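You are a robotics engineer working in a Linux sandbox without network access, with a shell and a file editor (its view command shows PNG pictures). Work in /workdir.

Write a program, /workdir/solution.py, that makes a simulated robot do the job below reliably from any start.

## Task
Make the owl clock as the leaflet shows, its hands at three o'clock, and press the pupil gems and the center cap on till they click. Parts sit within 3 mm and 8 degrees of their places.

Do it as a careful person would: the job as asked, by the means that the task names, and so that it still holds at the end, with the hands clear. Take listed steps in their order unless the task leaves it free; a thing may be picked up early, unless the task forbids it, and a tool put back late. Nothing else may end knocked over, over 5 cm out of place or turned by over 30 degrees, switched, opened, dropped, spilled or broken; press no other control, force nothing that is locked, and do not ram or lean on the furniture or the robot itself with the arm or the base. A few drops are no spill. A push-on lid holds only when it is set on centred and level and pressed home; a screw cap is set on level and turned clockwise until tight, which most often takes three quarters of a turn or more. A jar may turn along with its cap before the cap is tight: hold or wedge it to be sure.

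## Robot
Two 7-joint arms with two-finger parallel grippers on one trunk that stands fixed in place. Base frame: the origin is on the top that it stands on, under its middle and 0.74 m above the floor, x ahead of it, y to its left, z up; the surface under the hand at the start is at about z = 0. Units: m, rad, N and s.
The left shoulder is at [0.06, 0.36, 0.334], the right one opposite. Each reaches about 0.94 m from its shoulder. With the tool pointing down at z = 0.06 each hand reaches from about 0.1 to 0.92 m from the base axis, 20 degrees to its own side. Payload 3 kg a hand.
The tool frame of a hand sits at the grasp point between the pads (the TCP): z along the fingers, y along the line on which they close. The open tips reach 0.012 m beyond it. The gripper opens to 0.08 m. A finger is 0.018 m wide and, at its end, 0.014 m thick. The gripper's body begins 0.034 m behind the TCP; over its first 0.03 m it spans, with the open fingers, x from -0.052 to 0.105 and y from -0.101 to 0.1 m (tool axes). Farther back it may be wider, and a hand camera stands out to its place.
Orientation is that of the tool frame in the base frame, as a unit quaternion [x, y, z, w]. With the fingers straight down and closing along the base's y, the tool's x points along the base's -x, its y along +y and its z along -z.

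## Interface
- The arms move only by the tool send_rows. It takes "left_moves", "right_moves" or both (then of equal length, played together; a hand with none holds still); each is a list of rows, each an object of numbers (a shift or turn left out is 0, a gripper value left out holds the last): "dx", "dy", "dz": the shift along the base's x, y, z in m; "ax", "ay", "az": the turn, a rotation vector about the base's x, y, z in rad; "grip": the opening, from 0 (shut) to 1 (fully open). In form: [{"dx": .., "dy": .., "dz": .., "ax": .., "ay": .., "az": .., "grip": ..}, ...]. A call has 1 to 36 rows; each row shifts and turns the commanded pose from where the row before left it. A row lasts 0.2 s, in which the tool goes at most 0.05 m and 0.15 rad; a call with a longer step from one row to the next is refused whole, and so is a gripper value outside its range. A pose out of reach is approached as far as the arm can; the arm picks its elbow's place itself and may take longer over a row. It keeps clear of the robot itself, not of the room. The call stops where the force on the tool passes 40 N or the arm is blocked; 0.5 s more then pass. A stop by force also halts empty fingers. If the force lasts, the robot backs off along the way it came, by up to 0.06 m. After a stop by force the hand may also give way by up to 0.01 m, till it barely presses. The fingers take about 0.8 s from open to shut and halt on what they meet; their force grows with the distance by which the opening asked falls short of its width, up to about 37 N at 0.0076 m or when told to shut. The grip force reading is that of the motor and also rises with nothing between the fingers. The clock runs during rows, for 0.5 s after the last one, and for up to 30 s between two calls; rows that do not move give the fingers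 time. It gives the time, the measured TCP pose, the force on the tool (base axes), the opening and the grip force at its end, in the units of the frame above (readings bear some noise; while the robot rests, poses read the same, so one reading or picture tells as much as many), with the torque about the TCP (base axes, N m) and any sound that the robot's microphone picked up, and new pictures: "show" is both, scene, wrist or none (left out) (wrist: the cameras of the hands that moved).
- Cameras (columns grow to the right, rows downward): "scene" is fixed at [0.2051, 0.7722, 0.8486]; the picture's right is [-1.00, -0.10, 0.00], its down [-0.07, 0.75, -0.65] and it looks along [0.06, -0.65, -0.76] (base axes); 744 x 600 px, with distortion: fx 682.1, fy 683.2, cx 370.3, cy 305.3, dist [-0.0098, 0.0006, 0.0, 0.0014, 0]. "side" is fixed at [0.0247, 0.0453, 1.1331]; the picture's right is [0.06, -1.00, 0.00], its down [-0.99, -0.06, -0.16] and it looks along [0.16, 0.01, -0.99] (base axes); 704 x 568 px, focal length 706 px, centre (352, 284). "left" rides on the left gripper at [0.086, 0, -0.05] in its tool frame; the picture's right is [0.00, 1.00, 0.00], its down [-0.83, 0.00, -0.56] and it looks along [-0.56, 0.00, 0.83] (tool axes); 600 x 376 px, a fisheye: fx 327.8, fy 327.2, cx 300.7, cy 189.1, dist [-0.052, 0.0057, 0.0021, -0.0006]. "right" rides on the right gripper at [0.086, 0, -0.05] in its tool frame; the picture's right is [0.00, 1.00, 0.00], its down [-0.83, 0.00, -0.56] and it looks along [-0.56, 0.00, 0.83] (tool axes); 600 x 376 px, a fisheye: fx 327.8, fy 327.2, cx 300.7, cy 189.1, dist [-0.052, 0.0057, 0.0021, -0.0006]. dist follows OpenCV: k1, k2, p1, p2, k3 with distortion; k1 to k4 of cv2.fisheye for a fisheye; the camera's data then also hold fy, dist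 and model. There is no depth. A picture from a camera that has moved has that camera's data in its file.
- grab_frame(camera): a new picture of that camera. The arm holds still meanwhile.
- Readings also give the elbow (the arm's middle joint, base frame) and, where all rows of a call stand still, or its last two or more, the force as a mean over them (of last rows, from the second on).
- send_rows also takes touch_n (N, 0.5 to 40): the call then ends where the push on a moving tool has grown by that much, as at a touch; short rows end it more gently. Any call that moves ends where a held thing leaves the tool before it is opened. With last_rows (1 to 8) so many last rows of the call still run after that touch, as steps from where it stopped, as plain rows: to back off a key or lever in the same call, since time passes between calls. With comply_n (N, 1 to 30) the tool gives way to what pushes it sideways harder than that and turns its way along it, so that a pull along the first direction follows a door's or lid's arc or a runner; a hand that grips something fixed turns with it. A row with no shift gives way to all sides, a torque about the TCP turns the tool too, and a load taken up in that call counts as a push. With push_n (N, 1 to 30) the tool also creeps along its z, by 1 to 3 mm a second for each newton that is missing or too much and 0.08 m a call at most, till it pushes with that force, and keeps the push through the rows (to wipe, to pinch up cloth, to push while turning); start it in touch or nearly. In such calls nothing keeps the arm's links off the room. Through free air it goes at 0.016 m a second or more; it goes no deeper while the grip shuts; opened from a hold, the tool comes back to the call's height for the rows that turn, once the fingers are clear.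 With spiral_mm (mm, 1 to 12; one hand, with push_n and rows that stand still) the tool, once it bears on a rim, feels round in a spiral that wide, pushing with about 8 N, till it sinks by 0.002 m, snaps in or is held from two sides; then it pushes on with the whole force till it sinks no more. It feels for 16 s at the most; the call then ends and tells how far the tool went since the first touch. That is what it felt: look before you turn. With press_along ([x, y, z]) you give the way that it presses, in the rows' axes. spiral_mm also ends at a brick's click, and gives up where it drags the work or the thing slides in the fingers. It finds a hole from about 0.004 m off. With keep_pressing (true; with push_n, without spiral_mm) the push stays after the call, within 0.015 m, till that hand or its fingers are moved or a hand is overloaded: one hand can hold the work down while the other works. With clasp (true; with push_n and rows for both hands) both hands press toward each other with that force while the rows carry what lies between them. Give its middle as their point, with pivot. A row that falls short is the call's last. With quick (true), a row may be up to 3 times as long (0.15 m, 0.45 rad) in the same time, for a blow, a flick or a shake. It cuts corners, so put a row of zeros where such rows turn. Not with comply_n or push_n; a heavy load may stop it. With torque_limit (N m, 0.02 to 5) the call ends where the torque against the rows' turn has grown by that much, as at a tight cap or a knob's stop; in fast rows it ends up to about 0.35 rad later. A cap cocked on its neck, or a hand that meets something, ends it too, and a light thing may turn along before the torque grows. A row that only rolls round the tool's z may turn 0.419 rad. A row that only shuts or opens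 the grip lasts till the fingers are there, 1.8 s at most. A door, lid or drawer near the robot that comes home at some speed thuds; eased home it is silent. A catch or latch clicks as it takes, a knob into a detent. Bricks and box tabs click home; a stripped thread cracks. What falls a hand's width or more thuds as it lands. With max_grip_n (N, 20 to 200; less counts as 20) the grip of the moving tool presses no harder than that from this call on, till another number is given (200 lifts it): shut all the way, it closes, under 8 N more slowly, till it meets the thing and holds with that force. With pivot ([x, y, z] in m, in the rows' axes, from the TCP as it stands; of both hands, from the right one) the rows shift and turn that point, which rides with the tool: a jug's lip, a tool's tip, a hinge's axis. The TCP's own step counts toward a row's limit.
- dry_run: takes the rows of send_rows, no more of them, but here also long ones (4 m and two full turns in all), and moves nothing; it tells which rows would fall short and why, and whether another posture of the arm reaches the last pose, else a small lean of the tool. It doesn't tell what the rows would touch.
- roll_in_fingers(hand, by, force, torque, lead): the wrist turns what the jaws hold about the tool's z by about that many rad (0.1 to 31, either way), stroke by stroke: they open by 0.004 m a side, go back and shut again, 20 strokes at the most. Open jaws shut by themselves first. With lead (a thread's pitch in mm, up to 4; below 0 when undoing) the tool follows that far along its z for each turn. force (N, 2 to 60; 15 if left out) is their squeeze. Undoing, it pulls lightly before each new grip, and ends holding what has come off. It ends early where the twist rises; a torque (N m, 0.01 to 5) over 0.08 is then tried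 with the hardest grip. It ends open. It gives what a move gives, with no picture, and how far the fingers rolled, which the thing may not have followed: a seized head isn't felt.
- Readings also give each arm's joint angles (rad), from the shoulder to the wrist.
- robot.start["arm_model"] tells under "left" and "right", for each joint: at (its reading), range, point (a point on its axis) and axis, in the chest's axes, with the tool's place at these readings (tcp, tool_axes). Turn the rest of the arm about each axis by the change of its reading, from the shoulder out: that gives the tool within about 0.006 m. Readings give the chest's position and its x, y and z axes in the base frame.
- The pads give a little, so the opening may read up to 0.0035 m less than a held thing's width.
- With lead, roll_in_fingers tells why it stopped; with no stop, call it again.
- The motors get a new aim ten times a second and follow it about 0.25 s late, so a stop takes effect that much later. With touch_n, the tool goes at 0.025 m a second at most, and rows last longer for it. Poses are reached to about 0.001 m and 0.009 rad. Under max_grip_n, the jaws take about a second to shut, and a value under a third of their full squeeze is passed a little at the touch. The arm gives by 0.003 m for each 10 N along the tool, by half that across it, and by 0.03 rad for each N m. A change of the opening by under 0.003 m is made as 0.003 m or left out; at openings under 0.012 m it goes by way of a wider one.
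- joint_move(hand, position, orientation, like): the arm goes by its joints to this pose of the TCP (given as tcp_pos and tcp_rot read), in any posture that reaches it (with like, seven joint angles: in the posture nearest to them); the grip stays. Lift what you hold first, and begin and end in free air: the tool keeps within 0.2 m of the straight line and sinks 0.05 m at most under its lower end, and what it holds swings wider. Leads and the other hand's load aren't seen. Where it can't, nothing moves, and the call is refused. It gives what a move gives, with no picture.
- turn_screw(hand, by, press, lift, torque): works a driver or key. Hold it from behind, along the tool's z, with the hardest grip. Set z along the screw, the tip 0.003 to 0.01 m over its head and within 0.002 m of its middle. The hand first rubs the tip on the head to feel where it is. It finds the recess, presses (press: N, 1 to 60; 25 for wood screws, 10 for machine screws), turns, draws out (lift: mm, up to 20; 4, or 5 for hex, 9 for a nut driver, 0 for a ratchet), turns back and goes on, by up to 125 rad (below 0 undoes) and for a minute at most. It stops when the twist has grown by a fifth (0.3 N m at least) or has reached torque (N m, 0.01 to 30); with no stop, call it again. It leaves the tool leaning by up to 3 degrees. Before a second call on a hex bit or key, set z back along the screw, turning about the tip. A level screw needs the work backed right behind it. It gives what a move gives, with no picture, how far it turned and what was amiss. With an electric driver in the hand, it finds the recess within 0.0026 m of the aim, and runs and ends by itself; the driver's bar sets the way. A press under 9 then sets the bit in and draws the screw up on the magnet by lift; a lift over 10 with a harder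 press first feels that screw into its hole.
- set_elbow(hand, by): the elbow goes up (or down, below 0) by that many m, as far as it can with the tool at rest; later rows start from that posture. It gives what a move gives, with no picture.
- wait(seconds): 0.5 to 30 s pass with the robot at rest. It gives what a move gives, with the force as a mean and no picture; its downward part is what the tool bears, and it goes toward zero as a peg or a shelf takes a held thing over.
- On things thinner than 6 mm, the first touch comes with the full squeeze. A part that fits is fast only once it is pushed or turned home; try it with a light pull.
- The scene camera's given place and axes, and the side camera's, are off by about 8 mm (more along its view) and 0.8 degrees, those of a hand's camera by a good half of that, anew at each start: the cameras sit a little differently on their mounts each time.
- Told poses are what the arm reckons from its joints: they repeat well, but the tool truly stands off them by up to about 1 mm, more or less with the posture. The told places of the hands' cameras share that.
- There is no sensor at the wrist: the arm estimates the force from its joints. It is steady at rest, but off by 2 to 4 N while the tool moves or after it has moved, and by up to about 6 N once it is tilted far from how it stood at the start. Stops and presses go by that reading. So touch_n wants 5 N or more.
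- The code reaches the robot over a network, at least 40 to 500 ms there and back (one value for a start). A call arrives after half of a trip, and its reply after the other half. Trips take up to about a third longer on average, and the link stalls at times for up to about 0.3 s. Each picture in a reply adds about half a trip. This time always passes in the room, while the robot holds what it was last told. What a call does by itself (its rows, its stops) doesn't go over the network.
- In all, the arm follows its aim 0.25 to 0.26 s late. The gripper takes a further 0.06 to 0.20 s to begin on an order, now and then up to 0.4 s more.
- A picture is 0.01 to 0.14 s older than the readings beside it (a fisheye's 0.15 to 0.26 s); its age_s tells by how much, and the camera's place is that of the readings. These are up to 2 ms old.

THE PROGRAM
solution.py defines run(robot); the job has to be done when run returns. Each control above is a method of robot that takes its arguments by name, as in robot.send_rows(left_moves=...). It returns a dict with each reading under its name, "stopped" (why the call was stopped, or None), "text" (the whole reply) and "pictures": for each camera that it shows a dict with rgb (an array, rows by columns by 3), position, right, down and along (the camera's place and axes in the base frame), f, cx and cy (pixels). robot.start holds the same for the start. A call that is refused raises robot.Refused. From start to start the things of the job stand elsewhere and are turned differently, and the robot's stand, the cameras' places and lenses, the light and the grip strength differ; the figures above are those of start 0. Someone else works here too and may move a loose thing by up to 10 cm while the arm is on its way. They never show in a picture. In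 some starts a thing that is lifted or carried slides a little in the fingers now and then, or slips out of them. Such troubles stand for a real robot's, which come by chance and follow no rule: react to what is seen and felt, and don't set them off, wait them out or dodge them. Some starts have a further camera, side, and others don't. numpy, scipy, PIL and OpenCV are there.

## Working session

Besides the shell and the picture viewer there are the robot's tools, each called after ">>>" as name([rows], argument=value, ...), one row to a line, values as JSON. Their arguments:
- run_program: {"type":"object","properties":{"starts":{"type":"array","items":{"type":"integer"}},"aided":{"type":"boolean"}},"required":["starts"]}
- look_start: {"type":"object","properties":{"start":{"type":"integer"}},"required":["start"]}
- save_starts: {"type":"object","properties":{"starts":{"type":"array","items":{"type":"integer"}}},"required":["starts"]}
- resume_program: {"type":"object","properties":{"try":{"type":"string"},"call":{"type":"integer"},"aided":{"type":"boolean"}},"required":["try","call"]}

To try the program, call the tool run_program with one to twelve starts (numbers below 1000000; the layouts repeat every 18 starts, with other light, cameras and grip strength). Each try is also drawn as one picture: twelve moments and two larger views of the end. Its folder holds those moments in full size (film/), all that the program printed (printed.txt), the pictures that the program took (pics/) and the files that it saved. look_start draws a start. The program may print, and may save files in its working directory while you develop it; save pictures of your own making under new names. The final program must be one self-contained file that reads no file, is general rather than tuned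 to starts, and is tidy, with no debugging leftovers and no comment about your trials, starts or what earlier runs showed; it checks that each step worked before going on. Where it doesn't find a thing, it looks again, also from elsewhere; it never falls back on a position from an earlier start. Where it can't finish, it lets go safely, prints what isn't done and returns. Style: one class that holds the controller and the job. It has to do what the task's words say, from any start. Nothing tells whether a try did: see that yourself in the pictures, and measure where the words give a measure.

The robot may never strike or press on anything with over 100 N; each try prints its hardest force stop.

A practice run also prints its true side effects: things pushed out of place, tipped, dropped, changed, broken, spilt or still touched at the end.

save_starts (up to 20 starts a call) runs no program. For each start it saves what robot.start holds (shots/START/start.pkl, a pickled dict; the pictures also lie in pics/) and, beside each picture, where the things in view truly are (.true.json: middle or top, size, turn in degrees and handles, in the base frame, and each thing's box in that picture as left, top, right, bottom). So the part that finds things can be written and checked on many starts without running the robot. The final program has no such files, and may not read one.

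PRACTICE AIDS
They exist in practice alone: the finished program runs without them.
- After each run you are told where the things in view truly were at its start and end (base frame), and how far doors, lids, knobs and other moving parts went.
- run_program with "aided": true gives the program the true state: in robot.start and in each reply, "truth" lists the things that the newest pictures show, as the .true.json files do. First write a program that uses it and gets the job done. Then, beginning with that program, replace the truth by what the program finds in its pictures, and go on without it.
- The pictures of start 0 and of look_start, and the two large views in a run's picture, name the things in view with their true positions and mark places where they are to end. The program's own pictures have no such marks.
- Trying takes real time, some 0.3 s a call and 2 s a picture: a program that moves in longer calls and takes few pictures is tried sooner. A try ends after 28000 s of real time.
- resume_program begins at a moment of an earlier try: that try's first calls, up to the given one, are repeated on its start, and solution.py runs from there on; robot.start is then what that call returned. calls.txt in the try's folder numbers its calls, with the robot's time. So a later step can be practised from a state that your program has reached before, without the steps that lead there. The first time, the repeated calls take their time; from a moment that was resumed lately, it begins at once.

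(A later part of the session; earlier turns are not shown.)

```bash
cd /workdir; cat src/80_plan.py src/82_look.py
```

```text
    # ------------------------------------------------------------------ choosing a grasp

    def seat(self, step):
        """Where a step's part belongs, in the owl's frame."""
        return self.pose(np.array(step.place) * MM, self.turn(z=np.radians(step.turn)))

    @staticmethod
    def stances(heading, pitch, roll=0.0):
        """Tool poses at the origin, fingers down, turned by these angles; a pitch above 0 lifts the camera."""
        angles = np.column_stack(np.broadcast_arrays(heading, roll, pitch))
        poses = np.tile(np.eye(4), (len(angles), 1, 1))
        poses[:, :3, :3] = Rotation.from_euler("ZXY", angles).as_matrix() @ DOWN
        return poses

    def terrain(self, middle, but=None, cell=MM, half=0.18):
        """A map of the heights round a place, with all that is known but one part."""
        corner, shape = middle[:2] - half, (round(2 * half / cell),) * 2
        x, y = np.mgrid[:shape[0], :shape[1]] * cell + corner[:, None, None]
        heights = np.where((y > self.leaflet[0]) & (y < self.leaflet[1]), np.maximum(x - LEAFLET_FOOT, 0) * LEAFLET_SLOPE, 0)
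        things = [(self.board.solids, self.board.pose)] + [(solids, self.owl) for _, solids in (self.body[0], *self.body[-2:])]
        for solids, pose in things + [(part.kind.solids, part.pose) for part in self.parts if part is not but]:
            for solid in solids:
                heights = np.maximum(heights, self.plan_view([solid], pose, cell, corner, shape) * self.placed(pose, solid)[:, 2].max())
        return Record(corner=corner, cell=cell, heights=heights.astype(np.float32))

    def headroom(self, terrain, poses, points, margin):
        """For each pose, the least height of these points over all that lies within a margin of them."""
        size = 2 * round(margin / terrain.cell) + 1
        heights = cv2.dilate(terrain.heights, cv2.getStructuringElement(cv2.MORPH_ELLIPSE, (size, size)))
        points = points @ poses[:, :3, :3].transpose(0, 2, 1) + poses[:, None, :3, 3]
        cells = np.clip(np.round((points[..., :2] - terrain.corner) / terrain.cell).astype(int), 0, len(heights) - 1)
        return (points[..., 2] - heights[cells[..., 0], cells[..., 1]]).min(1)

    def gripper_room(self, terrain, poses, widths):
        """How far the gripper could sink from each pose, with its fingers round a part of that width."""
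        across = [-9, -4.5, 0, 4.5, 9]
        finger = np.vstack([self.lattice(across, [-3, 1, 5, 9, 12], [TIP / MM]), self.lattice(across, [-3, 8, 18], [-10]),
                            self.lattice([-11, 0, 11], [0, 14, 27], [-32])]) * MM
        fingers = finger + (np.reshape(widths, (-1, 1, 1)) / 2 + JAW_GAP) * np.array([0, 1, 0])
        body = np.vstack([self.lattice(np.linspace(-32, 32, 5), np.linspace(-101, 101, 14), [-34]),
                          self.lattice([-52], [-40, -20, 0, 20, 40], [-55]), self.lattice([72, 88, 105], [-20, 0, 20], [-36])]) * MM
        return np.minimum(self.headroom(terrain, poses, np.concatenate([fingers, fingers * [1, -1, 1]], 1), 2 * MM),
                          self.headroom(terrain, poses, body, 7 * MM) - 1.5 * MM)

    def grasps(self, part):
        """Ways to hold a part where it lies, cheapest first; an exact one holds it truly enough to set it on its seat."""
        kind = part.kind
        walls = self.placed(part.pose, np.concatenate([kind.walls, kind.walls[:, ::-1]]))
        levellings, lifts = [0] if part.flat else [0, 0.35, 0.7], [0, MM, 2 * MM]
        grip, pitch, slide, levelling, lift = self.lattice(range(len(walls)), PITCHES, np.array([0, 4, -4, 7, -7]) * MM, levellings, lifts).T
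        walls = walls[grip.astype(int)]
        span = walls[:, 1, 0] - walls[:, 0, 0]
        widths = np.linalg.norm(span, axis=1)
        slant, heading = np.arcsin(np.clip(span[:, 2] / widths, -1, 1)), np.arctan2(-span[:, 0], span[:, 1])
        poses = self.stances(heading, pitch, slant * (1 - levelling))
        corner = np.c_[np.sign(pitch) * -PAD * np.minimum(np.abs(pitch) / 0.8, 1) + slide, 0 * pitch, np.full(len(grip), TIP)]
        depth = np.maximum(WALL / 2 - TIP_GAP - PAD * np.abs(np.sin(pitch)) * (1 - np.abs(pitch)), 0.6 * WALL * np.sin(self.lean(part.pose)))
        poses[:, :3, 3] = walls.mean((1, 2)) - UP * depth[:, None] - np.einsum("nij,nj->ni", poses[:, :3, :3], corner)
        poses[:, 2, 3] += np.maximum(0.8 * TIP_GAP - self.gripper_room(self.terrain(part.pose[:3, 3], part), poses, widths), 0) + lift

        def local(points):
            return (points - poses[:, None, :3, 3]) @ poses[:, :3, :3]

        pad = local(walls.reshape(len(grip), -1, 3))
        held = ((np.abs(pad[..., 0]) < PAD) & (pad[..., 2] < TIP - MM)).reshape(len(grip), 2, -1).mean(2).min(1)
        skin = np.abs(local(self.placed(part.pose, kind.skin)) - [0, 0, TIP - 0.03])
        fouled = ((skin[..., 0] < PAD + 1.2 * MM) & (skin[..., 2] < 0.0305) & (skin[..., 1] > widths[:, None] / 2 + 3.5 * MM)).any(1)
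        true = grip % len(kind.walls) < kind.true_grips
        costs = 1.5 * np.abs(pitch) + 150 * np.abs(slide) + 5 * np.maximum(0.7 - held, 0) + np.abs(slant) * (1 + 4 * levelling) + 200 * lift + ~true
        for bump in self.bumps:
            costs += 3 * ((np.linalg.norm(poses[:, :2, 3] - bump[:2, 3], axis=1) < 12 * MM) & (np.abs(poses[:, :3, 1] @ bump[:3, 1]) > 0.85))
        costs[fouled | (held < 0.35) | (np.abs(slant) > 0.7)] = np.inf
        variants = len(levellings) * len(lifts)
        best = costs.reshape(-1, variants).argmin(1) + np.arange(0, len(grip), variants)
        best = best[np.argsort(costs[best])][:np.isfinite(costs[best]).sum()]
        exact = true & (np.abs(pitch) < 0.36) & (np.abs(slide) < 5 * MM) & (part.flat and not part.face_down)
        return [Record(pose=poses[k], width=widths[k], cost=costs[k], exact=exact[k],
                       hold=np.linalg.inv(poses[k]) @ self.moved(part.pose, (0, 0, 0), -slant[k] * levelling[k] * self.turn(z=heading[k])[:, 0]))
                for k in best]

    def way_out(self, part, tool):
        """The least level shift after which a held part can rise without catching under the owl or what is on it."""
        shifts = np.vstack([self.solid(self.circle(far, count=16), 0) for far in (0, 3, 6, 10, 15, 22, 30, 42, 56)])
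        terrain = self.terrain(part.pose[:3, 3], part)
        room = self.headroom(terrain, np.array([self.moved(part.pose, shift) for shift in shifts]), part.kind.skin, 3.5 * MM)
        caught = (part.pose[2, 3] - room > DIAL_TOP - 4 * MM) & (part.pose[2, 3] < DIAL_TOP - WALL)
        fouled = self.gripper_room(terrain, np.array([self.moved(tool, shift) for shift in shifts]), part.width) < -3 * MM
        costs = np.linalg.norm(shifts, axis=1) + caught + 0.03 * ((room < -2 * MM) | fouled)
        return shifts[costs.argmin()] * caught[0]

    @staticmethod
    def retreat(pose):
        """The way back from a tool pose, for a unit of height: up between the jaws, and backward too if the tool lies low."""
        way = UP - pose[:3, 1] * pose[2, 1] - 0.45 * pose[:3, 2] * [1, 1, 0] * (pose[2, 2] > -0.75)
        return way / way[2]

    def ways(self, hand, options):
        """The options (each with a tool pose and a cost) that an arm can come down to, easiest first."""
        if not options:
            return []
        poses = np.array([option.pose for option in options])
        low, strain = self.postures(hand, poses)
        poses[:, :3, 3] += [self.retreat(pose) * max(0.06, TRAVEL_HEIGHT - pose[2, 3]) for pose in poses]
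        high, arrived = self.solve(hand, poses, low, 15)
        strain = np.where(arrived, np.maximum(strain, self.strain(hand, high)), np.inf)
        ways = [Record(**vars(option), hand=hand, above=high[k], total=option.cost + strain[k] + self.setbacks(hand, option.pose))
                for k, option in enumerate(options) if strain[k] < CRAMPED]
        return sorted(ways, key=lambda way: way.total)

    def seatings(self, part, grasp, step):
        """Tool poses that set a part, held so, on its seat."""
        seat = self.owl @ self.seat(step)
        poses = np.array([seat @ self.pose(axes=self.turn(z=turn)) @ np.linalg.inv(grasp.hold) for turn in (HEADINGS if part.kind.round else [0])])
        room = self.gripper_room(self.terrain(seat[:3, 3], part), poses, grasp.width)
        return [Record(pose=pose, cost=0.1 * (1 + pose[0, 0])) for pose in poses[room > 0.2 * TIP_GAP]]

    def clearings(self, part):
        """A few roomy places on the board, in easy reach, where the part can be laid down, with their maps."""
        terrain = self.terrain(self.board.pose[:3, 3], part, 4 * MM, 0.36)
        room = cv2.distanceTransform((np.abs(terrain.heights - self.board.pose[2, 3]) < MM).astype(np.uint8), cv2.DIST_L2, 5) * 4 * MM
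        x, y = np.mgrid[:len(room), :len(room)] * 4 * MM + terrain.corner[:, None, None]
        reach = np.linalg.norm(part.kind.skin, axis=1).max()
        worth, places = np.minimum(room, reach + 0.035) - 0.15 * np.abs(x - 0.33) - 0.04 * np.abs(y), []
        for bump in self.bumps:
            worth -= np.maximum(0.08 - np.hypot(x - bump[0, 3], y - bump[1, 3]), 0)
        for _ in range(2):
            at = np.unravel_index(worth.argmax(), worth.shape)
            places.append(np.array([x[at], y[at], self.board.pose[2, 3]]))
            worth[np.hypot(x - x[at], y - y[at]) < 0.08] = -1
        return [(place, self.terrain(place, part)) for place in places]

    def layings(self, part, grasp, step, clearings):
        """Tool poses that lay a part, held so, on the board: face up if it can be, and turned much as on the owl.

        Of a part that lies the wrong way up, a small one is first laid on its side, and a flat one let go on edge to tip over.
        """
        heading, pitch, roll = self.lattice(HEADINGS, PITCHES + TIPPING_PITCHES, [0, -0.45, 0.45]).T
        poses = self.stances(heading, pitch, roll)
        lying = poses @ grasp.hold
        lean = np.arccos(np.clip(lying[:, 2, 2] * (-1 if part.face_down else 1), -1, 1))
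        askew = np.abs(np.angle(np.exp(1j * (np.arctan2(lying[:, 1, 0], lying[:, 0, 0]) - self.heading(self.owl @ self.seat(step))))))
        lowest = (part.kind.skin @ lying[:, 2, :3].T).min(0) + lying[:, 2, 3]
        on_edge = lying[:, 2] @ [0, 0, WALL / 2, 1] - lowest > 13 * MM
        costs = 3 * lean + np.where(on_edge, 40 * np.clip(lean - 1.1, 0, 0.8), 8 * (lean > 0.85) + 24 * (lean > 1.8))
        costs += 0.3 * np.abs(pitch) + 3 * np.abs(roll) + 0.2 * askew * (not part.kind.round) + 0.1 * (1 + poses[:, 0, 0])
        chosen = np.argsort(costs)[:160]
        poses, costs, margins = poses[chosen], costs[chosen], np.where(pitch[chosen] < PITCHES[0], 3 * MM, 0.3 * TIP_GAP)
        options = []
        for place, terrain in clearings:
            poses[:, :3, 3] = place - np.c_[lying[:, :2, 3], lowest][chosen]
            drop = -np.minimum(self.gripper_room(terrain, poses, grasp.width) - margins,
                               self.headroom(terrain, poses @ grasp.hold, part.kind.skin, 8 * MM))
            options += [Record(pose=self.moved(poses[k], UP * drop[k]), cost=costs[k] + 200 * drop[k]) for k in np.flatnonzero(drop < 0.08)]
        return sorted(options, key=lambda option: option.cost)[:16]

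    def plan(self, part, step, detour):
        """The easiest grasp that takes the part to its seat or, at the cost `detour`, to a better place on the board."""
        grasps, clearings, best, least = self.grasps(part), self.clearings(part), None, np.inf
        for batch in (grasps[first:first + 24] for first in range(0, len(grasps), 24)):
            picks = [way for hand in HANDS if batch[0].cost < least for way in self.ways(hand, batch)]
            for pick in sorted(picks, key=lambda pick: pick.total + 0.3 * (pick.hand != self.active) + detour * (not pick.exact))[:8]:
                for final in (True, False)[not pick.exact:]:
                    cost = pick.total + 0.3 * (pick.hand != self.active) + detour * (not final)
                    if cost + 0.15 < least:
                        options = self.seatings(part, pick, step) if final else self.layings(part, pick, step, clearings)
                        cost += min((way.total for way in self.ways(pick.hand, options)), default=np.inf)
                        if cost < least:
                            best, least = Record(**vars(pick), final=final), cost
        return best

    def setbacks(self, hand, pose):
        """An added cost for poses like those that this arm failed to reach."""
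        return 3 * sum(arm == hand and np.linalg.norm(self.offset(failed, pose) * [1, 1, 1, 0.15, 0.15, 0.15]) < 0.04
                       for arm, failed in self.failures)

    # ------------------------------------------------------------------ looking

    def look(self, place, distance, hands=HANDS, unlike=(), slant=0.4):
        """A picture of a place, from a side and with a turn of the hand unlike those of earlier pictures; or None."""
        heading, pitch, far = self.lattice(HEADINGS, [-0.1, 0.15, 0.4, 0.7], [distance, distance + 0.06]).T
        poses = self.stances(heading, pitch)
        gaze = poses[:, :3, :3] @ GAZE
        poses[:, :3, 3] = place - gaze * far[:, None] - poses[:, :3, :3] @ LENS
        poses[:, 2, 3] = np.maximum(poses[:, 2, 3], TRAVEL_HEIGHT)
        costs = 2 * np.abs(np.arccos(-gaze[:, 2]) - slant) + 8 * (far - distance)
        for earlier in unlike:
            costs += 8 * np.maximum(0.5 - np.arccos(np.clip(gaze @ earlier.told[:3, 2], -1, 1)), 0)
            costs += 0.5 * np.maximum(poses[:, :3, 1] @ earlier.tool[:3, 1], 0)
        ways = []
        for hand in [self.active] if self.held else hands:
            angles, strain = self.postures(hand, poses)
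            effort = 0.1 * np.abs(angles - self.joints(hand)).max(1) if hand == self.active else 0.6
            ways += [Record(total=total, hand=hand, above=angles[k], pose=poses[k])
                     for k, total in enumerate(costs + strain + effort) if np.isfinite(total)]
        for _ in ways[:6]:
            way = min(ways, key=lambda way: way.total + self.setbacks(way.hand, way.pose))
            if self.reach(way):
                return self.snap(way.hand)
        return None

    def find_owl(self, hands=HANDS):
        """Looks for the owl from several places; the picture that shows it, or None."""
        pictures = []
        for y in (0.05 if self.owl is None else self.owl[1, 3], 0.2, -0.1, 0.35, -0.25):
            picture = self.look(np.array([0.32, y, 0.0]), 0.4, hands, pictures[-1:], 0.15)
            if picture is not None:
                pictures.append(picture)
                if self.spot_owl(picture):
                    return picture
        return None

    def calibrate(self, hand):
        """Measures how a camera sits on its hand, from four sides of the owl."""
        for _ in range(4):
            pictures, apparent = [], []
            for distance, slant in ((0.2, 0.3), (0.16, 0.55), (0.16, 0.55), (0.17, 0.4)):
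                picture = self.look(self.placed(self.owl, [0.02, 0, 0]), distance, [hand], pictures, slant)
                if picture is not None and self.spot_owl(picture):
                    pictures.append(picture)
                    apparent.append(self.owl[:3, 3])
            if len(pictures) > 2:
                fit = self.fit(self.body, self.laid(self.owl, DIAL_TOP), pictures, FLAT, (8, 8, 5, 3, 2, 2), apparent=np.array(apparent))
                if min(fit.shares) > 0.6:
                    self.owl = fit.pose
                    return True
            self.mount[hand] = np.zeros(6)
            self.find_owl([hand])
        return False

    def survey(self):
        """Finds the owl and the board, calibrates both cameras and takes stock of the parts."""
        first = self.find_owl(["left"])
        if first is None:
            return False
        self.spot_board([first])
        for hand, side in zip(HANDS, (1, -1)):
            if not self.calibrate(hand):
                return False
            places = self.board.pose[:3, 3] + np.array([[-0.05, 0, 0], [0, 0.22 * side, 0]])
            pictures = list(filter(None, [self.look(place, 0.36, [hand], slant=0.15) for place in places]))
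            if hand == "left":
                self.spot_board(pictures)
            for picture in pictures:
                self.balance(picture)
                self.notice(picture)
        return True

    def search(self, name, near):
        """Looks for a missing part near a place and all over the table, then again with the owl slid away from there."""
        places = [near] + [self.board.pose[:3, 3] + [x, y, 0] for x in (0.02, -0.19) for y in (0, 0.25, -0.25)]
        seen = [[] for _ in places]
        for again, least in enumerate((0.25, 0.05)):
            if again:
                way = near - self.owl[:3, 3]
                self.make_room((self.owl[None, :3, 3] + 0.07 * way / max(np.linalg.norm(way), 0.07)) * [1, 1, 0])
            for place, pictures in zip(places, seen):
                picture = self.look(place * [1, 1, 0], 0.28, unlike=pictures, slant=0.2)
                if picture is not None:
                    pictures.append(picture)
                    self.keep_track(picture, name, least)
                    if self.loose(name):
                        return

    def keep_track(self, picture, *wanted):
        """Brings the owl and the loose parts up to date with a picture."""
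        in_view = self.sample(1 - self.blind(picture), self.project(picture, self.owl[None, None, :3, 3])).any()
        if in_view and not self.fit_owl([picture], self.owl):
            self.spot_owl(picture)
        self.notice(picture, *wanted)

    def shows_back(self, part, pictures):
        """Whether these pictures show a disc's white back, or a wing without the white marks between its holes."""
        contrasts = []
        for picture in pictures if part.name == "wing" and self.lean(part.pose) < 0.6 else []:
            middle = self.shadow(picture, [self.solid(self.box(-14, 14, -7, 7), 9)], part.pose)
            green = picture.rgb[middle > self.hidden(picture, part), 1] + 6
            if len(green) > max(0.8 * middle.sum(), 100):
                contrasts.append(np.percentile(green, 96) / np.median(green))
        return part.kind.look == "white" or max(contrasts, default=np.inf) < 1.25

    def inspect(self, part):
        """Measures how a part lies from two close views; forgets it if it isn't there."""
        blobs, pictures, least = [], [], max(0.7 - 0.1 * self.doubts(part.pose), 0.5)
        place = np.minimum(self.placed(part.pose, part.kind.middle), [1, 1, DIAL_TOP])
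        for turn in range(5):
            picture = self.look(place, 0.18, [pictures[0].hand] if len(pictures) == 1 else HANDS, pictures)
            pictures += filter(None, [picture])
            near = [blob for blob in self.blobs(picture, part.kind, part) if np.linalg.norm(blob.place - place) < 0.13] if picture else []
            if near:
                blobs.append(min(near, key=lambda blob: np.linalg.norm(blob.place - place)))
                place = blobs[-1].place
                fit = self.recognise(part.kind, blobs[-2:], part)
                if len(blobs) > 1 and fit.support > least:
                    part.pose, part.flat = fit.pose, fit.flat
                    part.face_down = self.shows_back(part, [blob.picture for blob in blobs[-2:]])
                    self.keep_track(picture)
                    return True
            elif turn > len(blobs):
                break
        self.doubted.append(part.pose[:3, 3])
        self.forget(part)
        return False

    def blade_turn(self, part, seat, picture):
        """How far from its seat's direction the picture shows a clock hand's blade; 0 if it shows none."""
        blade = self.solid(self.lattice(np.linspace(15, 27, 7), [-2, 0, 2]), 1.6)
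        turns = np.radians(np.arange(-180, 180, 3))
        points = np.array([self.placed(self.moved(seat, 0, UP * turn), blade) for turn in turns])
        cue = self.cue(picture, part.kind.look, self.sample(picture.rgb, self.project(picture, points))).mean(1)
        return turns[(cue - 0.001 * np.abs(turns)).argmax()] * (cue.max() > 0.6)

    def seated(self, part, step, *pictures):
        """Whether these pictures together show the part down on its seat; notes how far it is turned there."""
        pictures = list(filter(None, pictures))
        if not pictures or not self.fit_owl(pictures, self.owl):
            return False
        seat = self.owl @ self.seat(step)
        turn = self.blade_turn(part, seat, pictures[-1]) if step.name in POINTERS else 0
        fit = self.fit_part(part, self.moved(seat, 0, UP * turn), pictures, PEGGED, (6, 3, 2))
        off = self.offset(self.moved(seat, 0, UP * turn), fit.pose)
        part.askew = turn + off[5]
        borne_out = fit.points > 15 and fit.support > (0.3 if step.click else 0.6)
        return borne_out and np.linalg.norm(off[:3]) < 2.5 * MM and np.linalg.norm(off[3:5]) < 0.09

    def confirm(self, part, step):
        """Checks a part that was just put on, if need be from another side too, and counts it as fitted if it is home."""
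        first = self.snap(self.active)
        if self.seated(part, step, first) or self.seated(part, step, self.look(part.pose[:3, 3], 0.18, unlike=[first], slant=0.6)):
            part.step, part.pose = step, self.owl @ self.seat(step)
        return part.step is step
```

```bash
cd /workdir; cat src/85_job.py src/99_run.py; cat dev/log.py
```

```text
    # ------------------------------------------------------------------ handling a part

    def approach(self, hand, goal, stride=0.02, touch=12):
        """Moves on till a touch, and makes up for part of what the tool stood off."""
        self.aim[hand] = self.moved(self.aim[hand], 0.6 * self.offset(self.aim[hand], self.tool(hand))[:3])
        return self.glide(hand, goal, stride, touch_n=touch)

    def push(self, hand, force, **options):
        self.send(hand, [{}] * 14, push_n=force, press_along=(-UP).tolist(), **options)

    def holding(self):
        return self.held is not None and abs(self.opening(self.active) + SQUEEZE - self.held.width) < 4 * MM

    def pick(self, part, grasp):
        """Takes the part, watching it on the way down, and lifts it; true if it is held as planned."""
        hand = grasp.hand
        if not self.reach(grasp):
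            return False
        self.jaws(hand, grasp.width + 2 * JAW_GAP)
        planned, back, pictures = part.pose, self.retreat(grasp.pose), []
        slack = FLAT if part.flat else ANY_WAY * [1, 1, 0.4, 0.15, 0.15, 1]
        for height in (0.06, 0.025, 0):
            goal = self.moved(part.pose @ np.linalg.inv(planned) @ grasp.pose, back * height)
            if not (self.approach(hand, goal) if pictures else self.glide(hand, goal)):
                self.bumps += [part.pose @ np.linalg.inv(planned) @ grasp.pose] * ("force" in str(self.state["stopped"]))
                return False
            pictures.append(self.snap(hand))
            fit = self.fit_part(part, self.pose([*part.pose[:2, 3], planned[2, 3]], planned[:3, :3]), pictures, slack, (12, 6, 3, 2))
            if fit.shares[-1] < (0.5 if part.flat else 0.35) and height:
                return False
            part.pose = fit.pose
        steady = slack * [1, 1, 0.01 if part.flat else 1, 3, 3, 1]
        before = self.fit_part(part, part.pose, pictures[-1:], steady, (4, 2))
        self.jaws(hand, 0)
        picture = self.snap(hand)
        if picture.opening < 4 * MM:
            self.let_go(hand, grasp.width)
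            return False
        inward = np.linalg.inv(picture.tool)
        self.held, part.width, part.hold = part, picture.opening + SQUEEZE, inward @ part.pose if part.flat else grasp.hold
        after = self.fit_part(part, picture.tool @ part.hold, [picture], steady, (8, 5, 3, 2))
        if min(before.support, after.support) > 0.4:
            part.hold = inward @ self.moved(after.pose, part.pose[:3, 3] - before.pose[:3, 3])
        part.sight = inward @ self.fit_part(part, after.pose, [picture], SLIDE, (3, 2), picture.tool[:3, :3]).pose
        out = self.way_out(part, picture.tool)
        if out.any():
            self.glide(hand, self.moved(self.aim[hand], out + UP * 1.5 * MM), 0.005)
        self.glide(hand, self.moved(self.aim[hand], back * 0.03), 0.01)
        self.glide(hand, self.moved(self.aim[hand], back * max(TRAVEL_HEIGHT - self.aim[hand][2, 3], 0)), 0.025)
        return self.holding() and abs(part.width - grasp.width) < 3 * MM

    def let_go(self, hand, width):
        """Stops bearing down, opens the fingers a little from this width and lifts them clear."""
        if self.held:
            self.held.pose, self.held = self.tool(hand) @ self.held.hold, None
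        self.glide(hand, self.moved(self.aim[hand], UP * max(self.offset(self.aim[hand], self.tool(hand))[2], 0)))
        self.jaws(hand, width + 2 * JAW_GAP)
        self.glide(hand, self.moved(self.aim[hand], UP * 0.049), 0.025)

    def follow_hold(self, picture):
        """Measures whether the held part has slid in the fingers, and takes that into account; true if it has.

        Of a gem or the cap only two short edges show between the fingers, so both must have moved.
        """
        part = self.held
        expected, axes = picture.tool @ part.sight, picture.tool[:3, :3]
        if part.kind.small:
            misses = self.fit_part(part, expected, [picture], SLIDE / 100, (4,), axes).misses
            if (misses < 2.5).sum() > 0.3 * len(misses):
                return False
        fit = self.fit_part(part, expected, [picture], SLIDE, (14, 8, 4, 2), axes)
        sight = np.linalg.inv(picture.tool) @ fit.pose
        ray = (part.sight[:3, 3] - LENS) / np.linalg.norm(part.sight[:3, 3] - LENS)
        slid = self.offset(self.moved(part.sight, part.sight[:3, :3] @ part.kind.middle), self.moved(sight, sight[:3, :3] @ part.kind.middle))
        plain = np.r_[slid[:3] - 0.65 * ray * (ray @ slid[:3]), slid[3:] * part.kind.area ** 0.5 * 0.4]
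        if fit.support < 0.55 or np.linalg.norm(plain) < 0.9 * MM:
            return False
        part.hold, part.sight = sight @ np.linalg.inv(part.sight) @ part.hold, sight
        return True

    def lay(self, step):
        """Lays the held part down on a clear place of the board or, failing that, on whatever is under it."""
        hand, part = self.active, self.held
        for _ in range(5):
            ways = self.ways(hand, self.layings(part, part, step, self.clearings(part))) if self.holding() else []
            if ways and self.reach(ways[0]) and self.holding():
                picture = self.snap(hand)
                if not self.follow_hold(picture) and self.glide(hand, self.moved(ways[0].pose, UP * 0.05), 0.02):
                    self.approach(hand, self.moved(ways[0].pose, UP * 0.01))
                    self.approach(hand, self.moved(ways[0].pose, -UP * 2 * MM), 0.003, 6)
                    if self.offset(ways[0].pose, self.tool(hand))[2] < 8 * MM:
                        break
                    self.failures.append((hand, ways[0].pose))
        else:
            if self.holding():
                self.approach(hand, self.moved(self.aim[hand], UP * (TIP - self.aim[hand][2, 3])), touch=8)
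        self.let_go(hand, part.width)
        part.kind = self.kinds[part.name]

    def put_on(self, step):
        """Sets the held part on its pegs, pushes it home and lets go; true if it went there."""
        hand, part = self.active, self.held
        for _ in range(1 if part.kind.small else 4):
            ways = self.ways(hand, self.seatings(part, part, step)) if self.holding() else []
            if ways and self.reach(ways[0]) and self.insert(step, np.linalg.inv(self.owl) @ ways[0].pose @ part.hold):
                self.let_go(hand, part.width)
                return True
        return False

    def insert(self, step, seat):
        """Lines the held part up with a seat on the owl, by eye and if need be by feel, and pushes it down there."""
        hand, part, pictures = self.active, self.held, []
        entry = step.peg * MM - seat[2, 3]

        def tool(height):
            return self.moved(self.owl @ seat @ np.linalg.inv(part.hold), UP * height)

        def short():
            return self.offset(tool(0), self.tool(hand))[2]

        for height in (0.05, entry + 0.014):
            if not self.glide(hand, tool(height), 0.02) or not self.holding():
                return False
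            pictures.append(self.snap(hand))
            if self.follow_hold(pictures[-1]) and part.kind.small:
                return False
            if not self.fit_owl(pictures, self.owl):
                self.find_owl()
                return False
        self.clicked = False
        for height in (entry + 0.007, entry + 0.002):
            if not self.approach(hand, tool(height)) and (self.state["stopped"] or not self.holding()):
                return False
        if self.approach(hand, tool(3.5 * MM), 0.003, 10):
            self.approach(hand, tool(-1.5 * MM), 0.0015, 10)
        for again in (False, True):
            if again and self.holding() and short() > 4 * MM and not self.clicked:
                self.push(hand, PUSH_FORCE, spiral_mm=3.5)
            if self.holding() and not (self.clicked if step.click else short() < 2 * MM):
                self.push(hand, PRESS_FORCE if step.click and short() < 4.5 * MM else PUSH_FORCE)
        if self.holding() and (self.clicked or short() < 2.5 * MM):
            return True
        self.glide(hand, self.moved(self.aim[hand], UP * (entry + 0.015)), 0.015)
        return False

    def hover(self, place, headings):
        """Brings a hand over a place, fingers down and with one of these headings; its pose at that place, or None."""
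        poses = self.stances(headings, 0)
        poses[:, :3, 3] = place
        options = [Record(pose=pose, cost=0.1 * (1 + pose[0, 0])) for pose in poses]
        ways = [way for hand in HANDS for way in self.ways(hand, options)]
        way = min(ways, key=lambda way: way.total + (way.hand != self.active), default=None)
        return way.pose if way and self.reach(way) else None

    def press(self, part, step):
        """Presses a part on its seat with the shut fingertips; true if it clicks or, pressed hard, stands as low as it should."""
        pose = self.hover(self.placed(self.owl @ self.seat(step), UP * (part.kind.skin[:, 2].max() + TIP)), HEADINGS)
        if pose is None:
            return False
        hand = self.active
        self.jaws(hand, 0)
        self.approach(hand, self.moved(pose, UP * 8 * MM))
        self.approach(hand, self.moved(pose, -UP * 4 * MM), 0.003, 8)
        for force in (PUSH_FORCE, PRESS_FORCE, PRESS_FORCE + 5):
            if not self.clicked and self.offset(pose, self.tool(hand))[2] > -2 * MM:
                self.push(hand, force)
        home = abs(self.offset(pose, self.tool(hand))[2]) < 1.8 * MM
        self.glide(hand, self.moved(self.aim[hand], UP * 0.049), 0.025)
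        return self.clicked or home

    def guide(self, place, headings, width, moves):
        """Grips an upright hub or shaft from above, takes it through these shifts and turns, and lets go."""
        pose = self.hover(place, headings)
        if pose is not None:
            self.jaws(self.active, width + 2 * JAW_GAP)
            if self.glide(self.active, self.moved(pose, UP * 0.035), 0.02) and self.approach(self.active, pose):
                self.jaws(self.active, 0)
                all(self.glide(self.active, self.moved(pose, shift, UP * turn), 0.005, touch_n=20) for shift, turn in moves)
            self.let_go(self.active, width)

    def set_time(self):
        """Turns the clock hands that are on the shaft, by the flats of their hubs, till they point where they should."""
        stack = [part for step in STEPS for part in self.parts if part.step is step and not any(step.place[:2])]
        pointers, pictures = [part for part in stack if part.name in POINTERS], []
        for _ in range(10 * bool(pointers)):
            pictures = list(filter(None, [self.look(self.owl[:3, 3], 0.18, unlike=pictures, slant=0.15)]))
            if not pictures or not all([self.seated(part, part.step, pictures[0]) for part in pointers]):
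                continue
            part = next((part for part in pointers if abs(part.askew) > 0.07), None)
            if part is None:
                break
            headings = self.heading(part.pose) + part.askew + HEADINGS[1::2]
            if part is not pointers[-1]:
                headings = headings[np.abs(np.cos(headings - self.heading(pointers[-1].pose) - pointers[-1].askew)) > 0.85]
            lift = UP * 1.5 * MM * (part is stack[-1])
            self.guide(self.placed(part.pose, UP * (3.3 * MM + TIP)), headings, 18 * MM, [(lift, 0), (lift, -np.clip(part.askew, -1, 1))])

    def make_room(self, points):
        """Slides the owl a little by its shaft, if it overhangs these points, to leave them and the loose parts free."""
        cell, corner = 2 * MM, self.owl[:2, 3] - 0.5
        gaps = cv2.distanceTransform(1 - self.plan_view(self.body[0][1], self.owl, cell, corner, (500, 500)), cv2.DIST_L2, 5) * cell

        def gap(points, shift):
            cells = np.clip((points[:, :2] - shift[:2] - corner) / cell, 0, 499).astype(int)
            return min(gaps[cells[:, 0], cells[:, 1]].min(), 0.025)

        skins = [self.placed(part.pose, part.kind.skin) for part in self.parts if not part.step]
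        home = (self.placed(self.board.pose, OWL_HOME) - self.owl[:3, 3]) * [1, 1, 0]
        shifts = home + np.vstack([self.solid(self.circle(far, count=16), 0) for far in (0, 14, 27, 40)])
        shift = max(shifts[shifts[:, 0] < home[0] + 0.016],
                    key=lambda shift: 3 * gap(points, shift) + sum(gap(skin, shift) for skin in skins) - 0.1 * np.linalg.norm(shift - home))
        overhangs = gap(points, 0 * shift) < 0.012 and points[:, 2].min() < DIAL_TOP - WALL
        if not overhangs or np.linalg.norm(shift) < 0.012 or self.find_owl() is None:
            return False
        self.guide(self.placed(self.owl, UP * (20 * MM + TIP)), HEADINGS, 8 * MM, [(shift, 0)])
        found = self.find_owl() is not None
        self.berth, self.doubted = self.owl[:3, 3], []
        return found

    # ------------------------------------------------------------------ the job

    def do_step(self, step):
        """Brings one part to its seat, by way of the board if need be; true once it is seen there."""
        near, detour = self.owl[:3, 3], 2.0
        for _ in range(20):
            if not self.loose(step.name):
                self.search(step.name, near)
            if not self.loose(step.name):
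                return False
            goal = self.placed(self.owl, self.seat(step)[:3, 3])
            part = min(self.loose(step.name), key=lambda part: np.linalg.norm(part.pose[:3, 3] - goal))
            found = self.inspect(part)
            grasp = self.plan(part, step, detour) if found else None
            if grasp is None or grasp.total > AWKWARD:
                strayed = np.linalg.norm(self.owl[:2, 3] - self.berth[:2]) > 0.012
                if (found or strayed) and self.make_room(self.placed(part.pose, part.kind.skin)):
                    grasp = None
            picked = grasp and self.pick(part, grasp)
            if grasp and not picked:
                self.failures.append((grasp.hand, grasp.pose))
            if picked and grasp.final and self.put_on(step):
                fast = not step.click or self.clicked or self.press(part, step) or self.press(part, step)
                if fast and self.confirm(part, step):
                    return True
            elif self.held:
                self.lay(step)
                detour += 2
            near = part.pose[:3, 3]
        return False

    def unseated(self):
        """The parts that were put on, but that views from several sides don't show truly on their seats."""
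        unseen, pictures = [part for part in self.parts if part.step], []
        for turn in range(6):
            if unseen:
                place = self.placed(self.owl, [0.02, 0, 0]) if turn < 3 else unseen[0].pose[:3, 3]
                pictures += filter(None, [self.look(place, 0.2, unlike=pictures, slant=0.5)])
                unseen = [part for part in unseen if turn < 2 or not self.seated(part, part.step, *pictures[-3:])]
        return unseen

    def mend(self):
        """Looks the clock over, puts on anew what has come off the short pegs, and gives the steps that are not done."""
        unseated = self.unseated()
        for _ in range(2):
            bare = [part for part in unseated if part.step.peg * MM < WALL]
            for part in bare:
                step, part.step = part.step, None
                self.do_step(step)
            unseated = self.unseated() if bare else unseated
        done = [part.step for part in self.parts
                if part.step and abs(part.askew) < 0.12 and all(part is not other for other in unseated)]
        return [step for step in STEPS if step not in done]

    def build(self):
        """Does the leaflet's steps in their order, checks the clock and takes the hands away."""
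        if self.survey():
            for step in STEPS:
                if not self.do_step(step):
                    break
                self.set_time()
        left = self.mend()
        print("Not done: " + ", ".join(step.name for step in left) if left else "The owl clock is made.")
        for hand in HANDS:
            self.park(hand)


def run(robot):
    OwlClock(robot).build()
import pickle,sys,copy,traceback,time
np.set_printoptions(precision=1,suppress=True,linewidth=200)
NM={'wing':'owl wing','foot':'owl foot','beak':'owl beak','yellow eye':'yellow eye disc','teal eye':'teal eye disc','gem':'pupil gem','hour hand':'hour hand','minute hand':'minute hand','cap':'center cap'}
class Spy:
    def __init__(s,r,d): s.r=r; s.d=d; s.start=r.start; s.Refused=r.Refused; s.n=0
    def __getattr__(s,name):
        def call(**k):
            s.n+=1
            try: r=getattr(s.r,name)(**k)
            except s.r.Refused as e: s.d.log('REFUSED',name,str(e)[:60],'\n   from',s.d.joints(k['hand']).round(2).tolist() if 'hand' in k else '','to',np.round(k.get('like',0),2).tolist(),k.get('hand')); raise
            if r.get('truth'): s.d.truth=r['truth']
            if 'fall' in r.get('text','') and 'short' in r['text']: s.d.log('SHORT',r['text'][-200:].replace('\n',' / '))
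            if r.get('stopped') or r.get('heard'): s.d.log('REPLY',name,(r.get('stopped') or '')[:90],r.get('heard') or '')
            return r
        return call
class Dev(OwlClock):
    def __init__(s,robot):
        s.f=open('log.txt','w'); s.dump=[]; s.truth=None; s.depth=0
        super().__init__(Spy(robot,s))
    def log(s,*a): print('%4.0f #%d'%(s.state['time_s'],s.robot.n)+' '*s.depth,*a,file=s.f,flush=True)
    def snap(s,hand):
        p=super().snap(hand); p.n=len(s.dump)
        q=copy.copy(p); q.rgb=np.round(p.rgb).astype(np.uint8); q.by=sys._getframe(1).f_code.co_name; q.truth=s.truth
        q.state=dict(owl=s.owl,mount=copy.deepcopy(s.mount),gains=dict(s.gains),leaflet=s.leaflet,wall=s.wall,board=s.board,held=[i for i,x in enumerate(s.parts) if x is s.held],parts=[{k:(tuple(v) if isinstance(v,Step) else v) for k,v in vars(x).items() if k!='kind'} for x in s.parts])
        s.dump.append(q); return p
    def fit(s,model,pose,pictures,slack,*a,**k):
        f=super().fit(model,pose,pictures,slack,*a,**k); who=sys._getframe(1).f_code.co_name; up=sys._getframe(2).f_code.co_name
        if who!="fits":
            e=s.offset(pose,f.pose)
            if up in('pick','follow_hold'): e=np.r_[e[:3]@pictures[-1].tool[:3,:3],e[3:]@pictures[-1].tool[:3,:3]]
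            s.log('fit',up,'owl' if model is s.body else model[0][0],[p.n for p in pictures],'s%.2f n%d'%(f.support,f.points),e[:3]*1e3,np.degrees(e[3:]))
        return f
    def send(s,hand,rows,goal=None,**k):
        ok=super().send(hand,rows,goal,**k)
        if not ok and goal is not None and not s.state['stopped']:
            s.log('FELL',hand,s.joints(hand).round(3).tolist(),s.joints(s.other(hand)).round(3).tolist(),'room %.0f'%(1e3*s.clearance(hand,s.joints(hand)[None])[0]),s.state['text'][:260].replace('\n',' / '))
        if k or not ok or 'grip' in rows[0]:
            e=s.offset(goal,s.tool(hand)) if goal is not None else np.zeros(6)
            s.log('send',hand[0],ok,' '.join('%s=%s'%(a[:5],b) for a,b in k.items() if a!='press_along') or 'grip'*('grip' in rows[0]),'z%.1f'%(s.tool(hand)[2,3]*1e3),e[:3]*1e3,np.degrees(e[3:]),'F%s'%np.array(s.state[hand+'_ft_force']),'w%.1f'%(s.opening(hand)*1e3))
        return ok
def show(v):
    if isinstance(v,Record):
        if hasattr(v,'above'): return 'way(%s %s tot%.1f g%.1f w%.0f at%s z%s yaw%.0f)'%(v.hand,getattr(v,'final',''),v.total,getattr(v,'cost',0),getattr(v,'width',0)*1e3,(v.pose[:3,3]*1e3).round(),np.round(v.pose[:3,2],2).tolist(),np.degrees(OwlClock.heading(v.pose@np.diag([-1,1,-1,1]))))
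        if hasattr(v,'name'): return '%s%s h%.0f l%.0f%s'%(v.name,v.pose[:3,3]*1e3,np.degrees(OwlClock.heading(v.pose)),np.degrees(OwlClock.lean(v.pose)),('' if v.flat else ' TILTED')+' FACEDOWN'*bool(v.face_down))
        if hasattr(v,'rgb'): return 'pic%d'%v.n
        if hasattr(v,'support'): return 'fit s%.2f %s'%(v.support,getattr(v,'flat',''))
    return str(v[0]) if isinstance(v,tuple) else str(v)[:40] if not isinstance(v,(np.ndarray,list)) else '..'
def wrap(name):
    base=getattr(OwlClock,name)
    def f(s,*a,**k):
        s.depth+=1; r=base(s,*a,**k); s.depth-=1
        if not(name in('reach','look') and r or name=='follow_hold' and not r): s.log(name.upper(),*[show(x) for x in a[:1] if name!='recognise'],'->',show(r))
        if name=='calibrate': s.log('mount',s.mount[a[0]]*1e3)
        if name=='survey': s.log([show(p) for p in s.parts],s.leaflet)
        return r
    setattr(Dev,name,f)
for n in 'reach look find_owl calibrate survey search forget inspect plan pick lay put_on insert seated do_step recognise follow_hold drag press make_room guide set_time unseated mend'.split():
    if hasattr(OwlClock,n): wrap(n)
def run(robot):
    d=Dev(robot)
    try: d.build()
    except Exception: traceback.print_exc(); d.log(traceback.format_exc())
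    finally: pickle.dump(d.dump,open('dump.pkl','wb'))
```

```bash
cd /workdir; awk '$1>=500 && $1<=760' runs/043_start138/log.txt | sed -e 's/  */ /g' | cut -c1-200 | grep -v "RECOGNISE\|fit keep" | head -90
```

```text
 500 #355 fit pick dark [78, 79] s0.95 n136 [ 0.2 0. -0.4] [ 0. 0. -0.]
 502 #356 send l True touch=12 z22.8 [ 0.2 0.2 -0.7] [ 0.3 -0.2 -0.2] F[ 0.2 -1.2 -0.6] w28.7
 503 #358 fit pick dark [78, 79, 80] s0.97 n225 [-0.1 0.1 -0.3] [0. 0. 0.]
 503 #358 fit pick dark [80] s0.97 n86 [0.1 0.2 0. ] [ 0. 0. -0.]
 505 #359 send l True grip z23.0 [ 0.3 0.2 -0.5] [ 0.2 -0.1 -0.2] F[ 0.4 -1.1 -0.3] w17.8
 506 #361 fit pick dark [81] s1.00 n50 [0.1 0.5 0. ] [-0. -0. 0.]
 506 #361 fit pick dark [81] s1.00 n51 [ 0.7 -0. -0.5] [-0. 0.4 0. ]
 509 #363 PICK gem[309.3 380.8 9.1] h-32 l0 -> True
 509 #364 REFUSED joint_move it found no way there; nothing moved 
 513 #367 REFUSED joint_move it found no way there; nothing moved 
 513 #368 REFUSED joint_move it found no way there; nothing moved 
 520 #374 fit follow_hold dark [82] s0.98 n50 [-0. 0. -0.] [ 0. 0. -0.]
 520 #374 fit insert owl [82] s0.98 n273 [0.1 0.1 0.2] [-0.1 -0.2 0. ]
 523 #377 fit follow_hold dark [83] s0.98 n50 [-0. 0. -0.] [ 0. 0. -0.]
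 523 #377 fit insert owl [82, 83] s0.98 n518 [-0. -0.1 0.3] [-0. -0.1 0. ]
 524 #378 send l True touch=12 z72.6 [ 0. -0.1 -0.1] [0.2 0.1 0.4] F[0.9 0.6 2.5] w17.8
 525 #379 send l True touch=12 z68.0 [-0.3 0. 0.3] [0.3 0.2 0.4] F[ 1.1 -0.2 1.1] w17.8
 525 #380 REPLY send_rows stopped in row 3 (left hand): the force on the tool changed by as much as was asked; the c 
 527 #380 send l False touch=10 z64.4 [-0.1 -0.6 3.9] [0.3 0.2 0.4] F[ 0.5 -0.7 -0.3] w17.8
 530 #381 send l False push_=12 z58.7 [0. 0. 0.] [0. 0. 0.] F[-2.5 -0.7 12.1] w17.8
 530 #382 REPLY send_rows snap
 534 #382 send l False push_=20 z57.4 [0. 0. 0.] [0. 0. 0.] F[-5.4 2.7 21.8] w17.5
 534 #382 INSERT gem -> True
 536 #384 send l True grip z57.3 [ 0. 0. -0.1] [-0.1 -0.1 0.1] F[1.8 0.2 2.2] w28.7
 538 #385 FELL left [0.393, 0.01, 0.009, 2.826, -0.009, 0.307, 0.798] [0.009, -0.602, -0.005, 2.601, -0.007, 1.138, -1.569] room 84 time_s: 537.5 / left_tcp_pos: [0.3981, 0.2161, 0.1001] / left_tcp_ro
 538 #385 send l False z100.1 [ 0. 0.8 -6.3] [-0. 0.2 -0.3] F[-1.2 -1.6 0. ] w28.7
 538 #385 PUT_ON gem -> True
 539 #387 fit seated owl [84] s0.98 n275 [0.5 0.2 0.2] [-0. -0.1 0.1]
 539 #387 fit seated dark [84] s0.99 n70 [-0.2 -0.1 0.2] [-0. 0. -0.]
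 539 #387 SEATED gem[398.1 215.4 43.5] h23 l0 -> True
 539 #387 DO_STEP gem -> True
 539 #387 SET_TIME -> None
 553 #396 INSPECT gem[272.9 363.8 9. ] h17 l0 -> True
 553 #396 PLAN gem[272.9 363.8 9. ] h17 l0 -> way(left True tot3.5 g0.0 w18 at[273. 364. 23.] z[0.0, 0.0, -1.0] yaw-28)
 569 #401 send l True grip z115.0 [-0. 0.1 -0. ] [-0.1 -0.3 -0. ] F[ 0.6 -1.2 0.8] w28.7
 571 #404 fit pick dark [87] s0.97 n64 [ 0.5 -0.5 -0.1] [-0. 0. 0.]
 574 #405 send l True touch=12 z48.3 [-0.1 -0.3 -0. ] [-0.3 0.1 0.1] F[-2.2 -1.7 0.6] w28.7
 575 #407 fit pick dark [87, 88] s0.99 n144 [ 0.1 0. -0.3] [-0. 0. -0.]
 576 #408 FELL left [2.845, -0.208, -2.515, 2.923, 1.974, -0.127, -2.152] [0.009, -0.602, -0.007, 2.601, -0.007, 1.138, -1.567] room 31 time_s: 576.2 / left_tcp_pos: [0.2724, 0.3634, 0.0455] / left_tc
 576 #408 send l False touch=12 z45.5 [ 0.2 -0.3 21.9] [-0.2 0.1 -0.1] F[-0.5 -1.6 0.5] w28.7
 576 #408 PICK gem[272.2 363.7 9.3] h17 l0 -> False
 595 #417 INSPECT gem[272.8 363.3 8.9] h-161 l0 -> True
 595 #417 PLAN gem[272.8 363.3 8.9] h-161 l0 -> way(left True tot3.5 g0.0 w18 at[273. 363. 23.] z[0.0, 0.0, -1.0] yaw154)
 607 #421 send l True grip z115.0 [ 0.3 -0.2 -0. ] [-0.2 -0.1 -0.3] F[0.3 0. 0.8] w28.7
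 609 #424 fit pick dark [91] s0.97 n64 [ 0.3 -0.3 -0.1] [ 0. 0. -0.]
 612 #425 send l True touch=12 z48.1 [ 0.5 -0.3 -0.2] [-0.1 0.1 0.2] F[-1. -0.7 1.5] w28.7
 613 #427 fit pick dark [91, 92] s0.99 n143 [ 0.2 -0. -0.3] [ 0. 0. -0.]
 614 #428 FELL left [-2.878, -0.208, 2.51, 2.927, -1.946, -0.131, -2.0] [0.009, -0.602, -0.007, 2.601, -0.007, 1.138, -1.567] room 29 time_s: 614.3 / left_tcp_pos: [0.2738, 0.3633, 0.0458] / left_tcp_
 614 #428 send l False touch=12 z45.8 [ 0.4 -0.1 22.3] [-0.1 0.1 0.2] F[ 0. -1.4 3.4] w28.7
 614 #428 PICK gem[273.4 363.4 9.2] h-161 l0 -> False
 616 #429 FELL left [-2.876, -0.208, 2.508, 2.927, -1.946, -0.133, -2.0] [0.009, -0.602, -0.007, 2.601, -0.007, 1.138, -1.567] room 29 time_s: 615.8 / left_tcp_pos: [0.2738, 0.3634, 0.046] / left_tcp_
 616 #429 send l False z46.0 [ 0. 0.1 -69. ] [0. 0. 0.] F[ 0.1 -1.3 3.4] w28.7
 629 #438 INSPECT gem[272.8 363.7 9. ] h-177 l0 -> True
 629 #438 PLAN gem[272.8 363.7 9. ] h-177 l0 -> way(left True tot3.4 g0.0 w18 at[273. 364. 23.] z[0.0, 0.0, -1.0] yaw26)
 641 #441 send l True grip z115.2 [0.5 0.1 0.2] [ 0.3 -0.2 -0. ] F[ 0.7 -2. 0.6] w28.7
 644 #444 fit pick dark [95] s0.98 n64 [ 0.9 -0.2 -0.1] [-0. 0. -0.]
 646 #445 send l True touch=12 z48.7 [-0. 0.1 0.3] [-0. 0.1 0.2] F[ 0.6 -0.6 2. ] w28.7
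 647 #447 fit pick dark [95, 96] s0.97 n141 [ 0.1 0.2 -0.3] [-0. 0. -0.]
 648 #448 FELL left [2.878, -0.197, -2.532, 2.943, 1.909, -0.117, -1.126] [0.01, -0.602, -0.007, 2.601, -0.007, 1.138, -1.567] room 25 time_s: 648.4 / left_tcp_pos: [0.2724, 0.3635, 0.0449] / left_tcp
 648 #448 send l False touch=12 z44.9 [ 0.5 0.3 21.3] [-0. 0.2 0.1] F[ 0.7 -2.2 2.1] w28.7
 648 #448 PICK gem[271.9 363.2 9.3] h-177 l0 -> False
 661 #456 INSPECT gem[272.9 363.5 9. ] h-154 l0 -> True
 661 #456 PLAN gem[272.9 363.5 9. ] h-154 l0 -> way(left True tot3.6 g0.0 w18 at[273. 364. 23.] z[0.0, 0.0, -1.0] yaw-176)
 673 #459 send l True grip z115.1 [ 0.5 -0.3 0.1] [ 0.2 0.2 -0.2] F[-0.3 -1.4 -0.4] w28.7
 675 #462 fit pick dark [99] s1.00 n66 [ 0.4 -0. -0.1] [ 0. 0. -0.]
 675 #463 REPLY send_rows stopped in row 1 (left hand): the arm was blocked (arm near the robot's body); the command 
 677 #463 send l False touch=12 z73.3 [ 0.1 0.1 24.9] [ 0.1 0. -0.1] F[-0.1 -1.4 -0.5] w28.7
 677 #463 PICK gem[273.3 363.6 9.1] h-154 l0 -> False
 694 #473 INSPECT gem[273. 363.5 8.8] h71 l0 -> True
 694 #473 PLAN gem[273. 363.5 8.8] h71 l0 -> way(left True tot3.5 g0.0 w18 at[273. 363. 23.] z[0.0, 0.0, -1.0] yaw139)
 711 #478 send l True grip z114.7 [-0.4 -0.2 -0.3] [ 0. 0.1 -0.1] F[ 1.5 -2.1 2.5] w28.7
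 713 #481 fit pick dark [102] s0.98 n65 [ 0.8 0. -0.2] [-0. 0. 0.]
 713 #482 REPLY send_rows stopped in row 2 (left hand): the arm was blocked (arm near the robot's body); the command 
 715 #482 send l False touch=12 z67.5 [-0.4 0.1 19.2] [-0.1 0.1 -0.1] F[ 0.3 -2.1 0.9] w28.7
 715 #482 PICK gem[273.6 362.9 9. ] h71 l0 -> False
 731 #491 INSPECT gem[273. 363.6 8.6] h-81 l0 -> True
 731 #491 PLAN gem[273. 363.6 8.6] h-81 l0 -> way(left True tot3.5 g0.0 w18 at[273. 364. 23.] z[0.0, 0.0, -1.0] yaw-149)
 747 #496 send l True grip z114.6 [ 0.3 0.5 -0.4] [ 0.1 0.1 -0.1] F[-0.2 -2.1 2.3] w28.7
 749 #499 fit pick dark [105] s1.00 n66 [ 0.2 -0.1 -0.3] [-0. 0. 0.]
 749 #500 REPLY send_rows stopped in row 1 (left hand): the arm was blocked (arm near the robot's body); the command 
 751 #500 send l False touch=12 z75.9 [ 0. 0.2 27.7] [ 0.1 0.1 -0.2] F[ 0.2 -0.3 1.6] w28.7
 751 #500 PICK gem[273.1 363.8 8.9] h-81 l0 -> False
```

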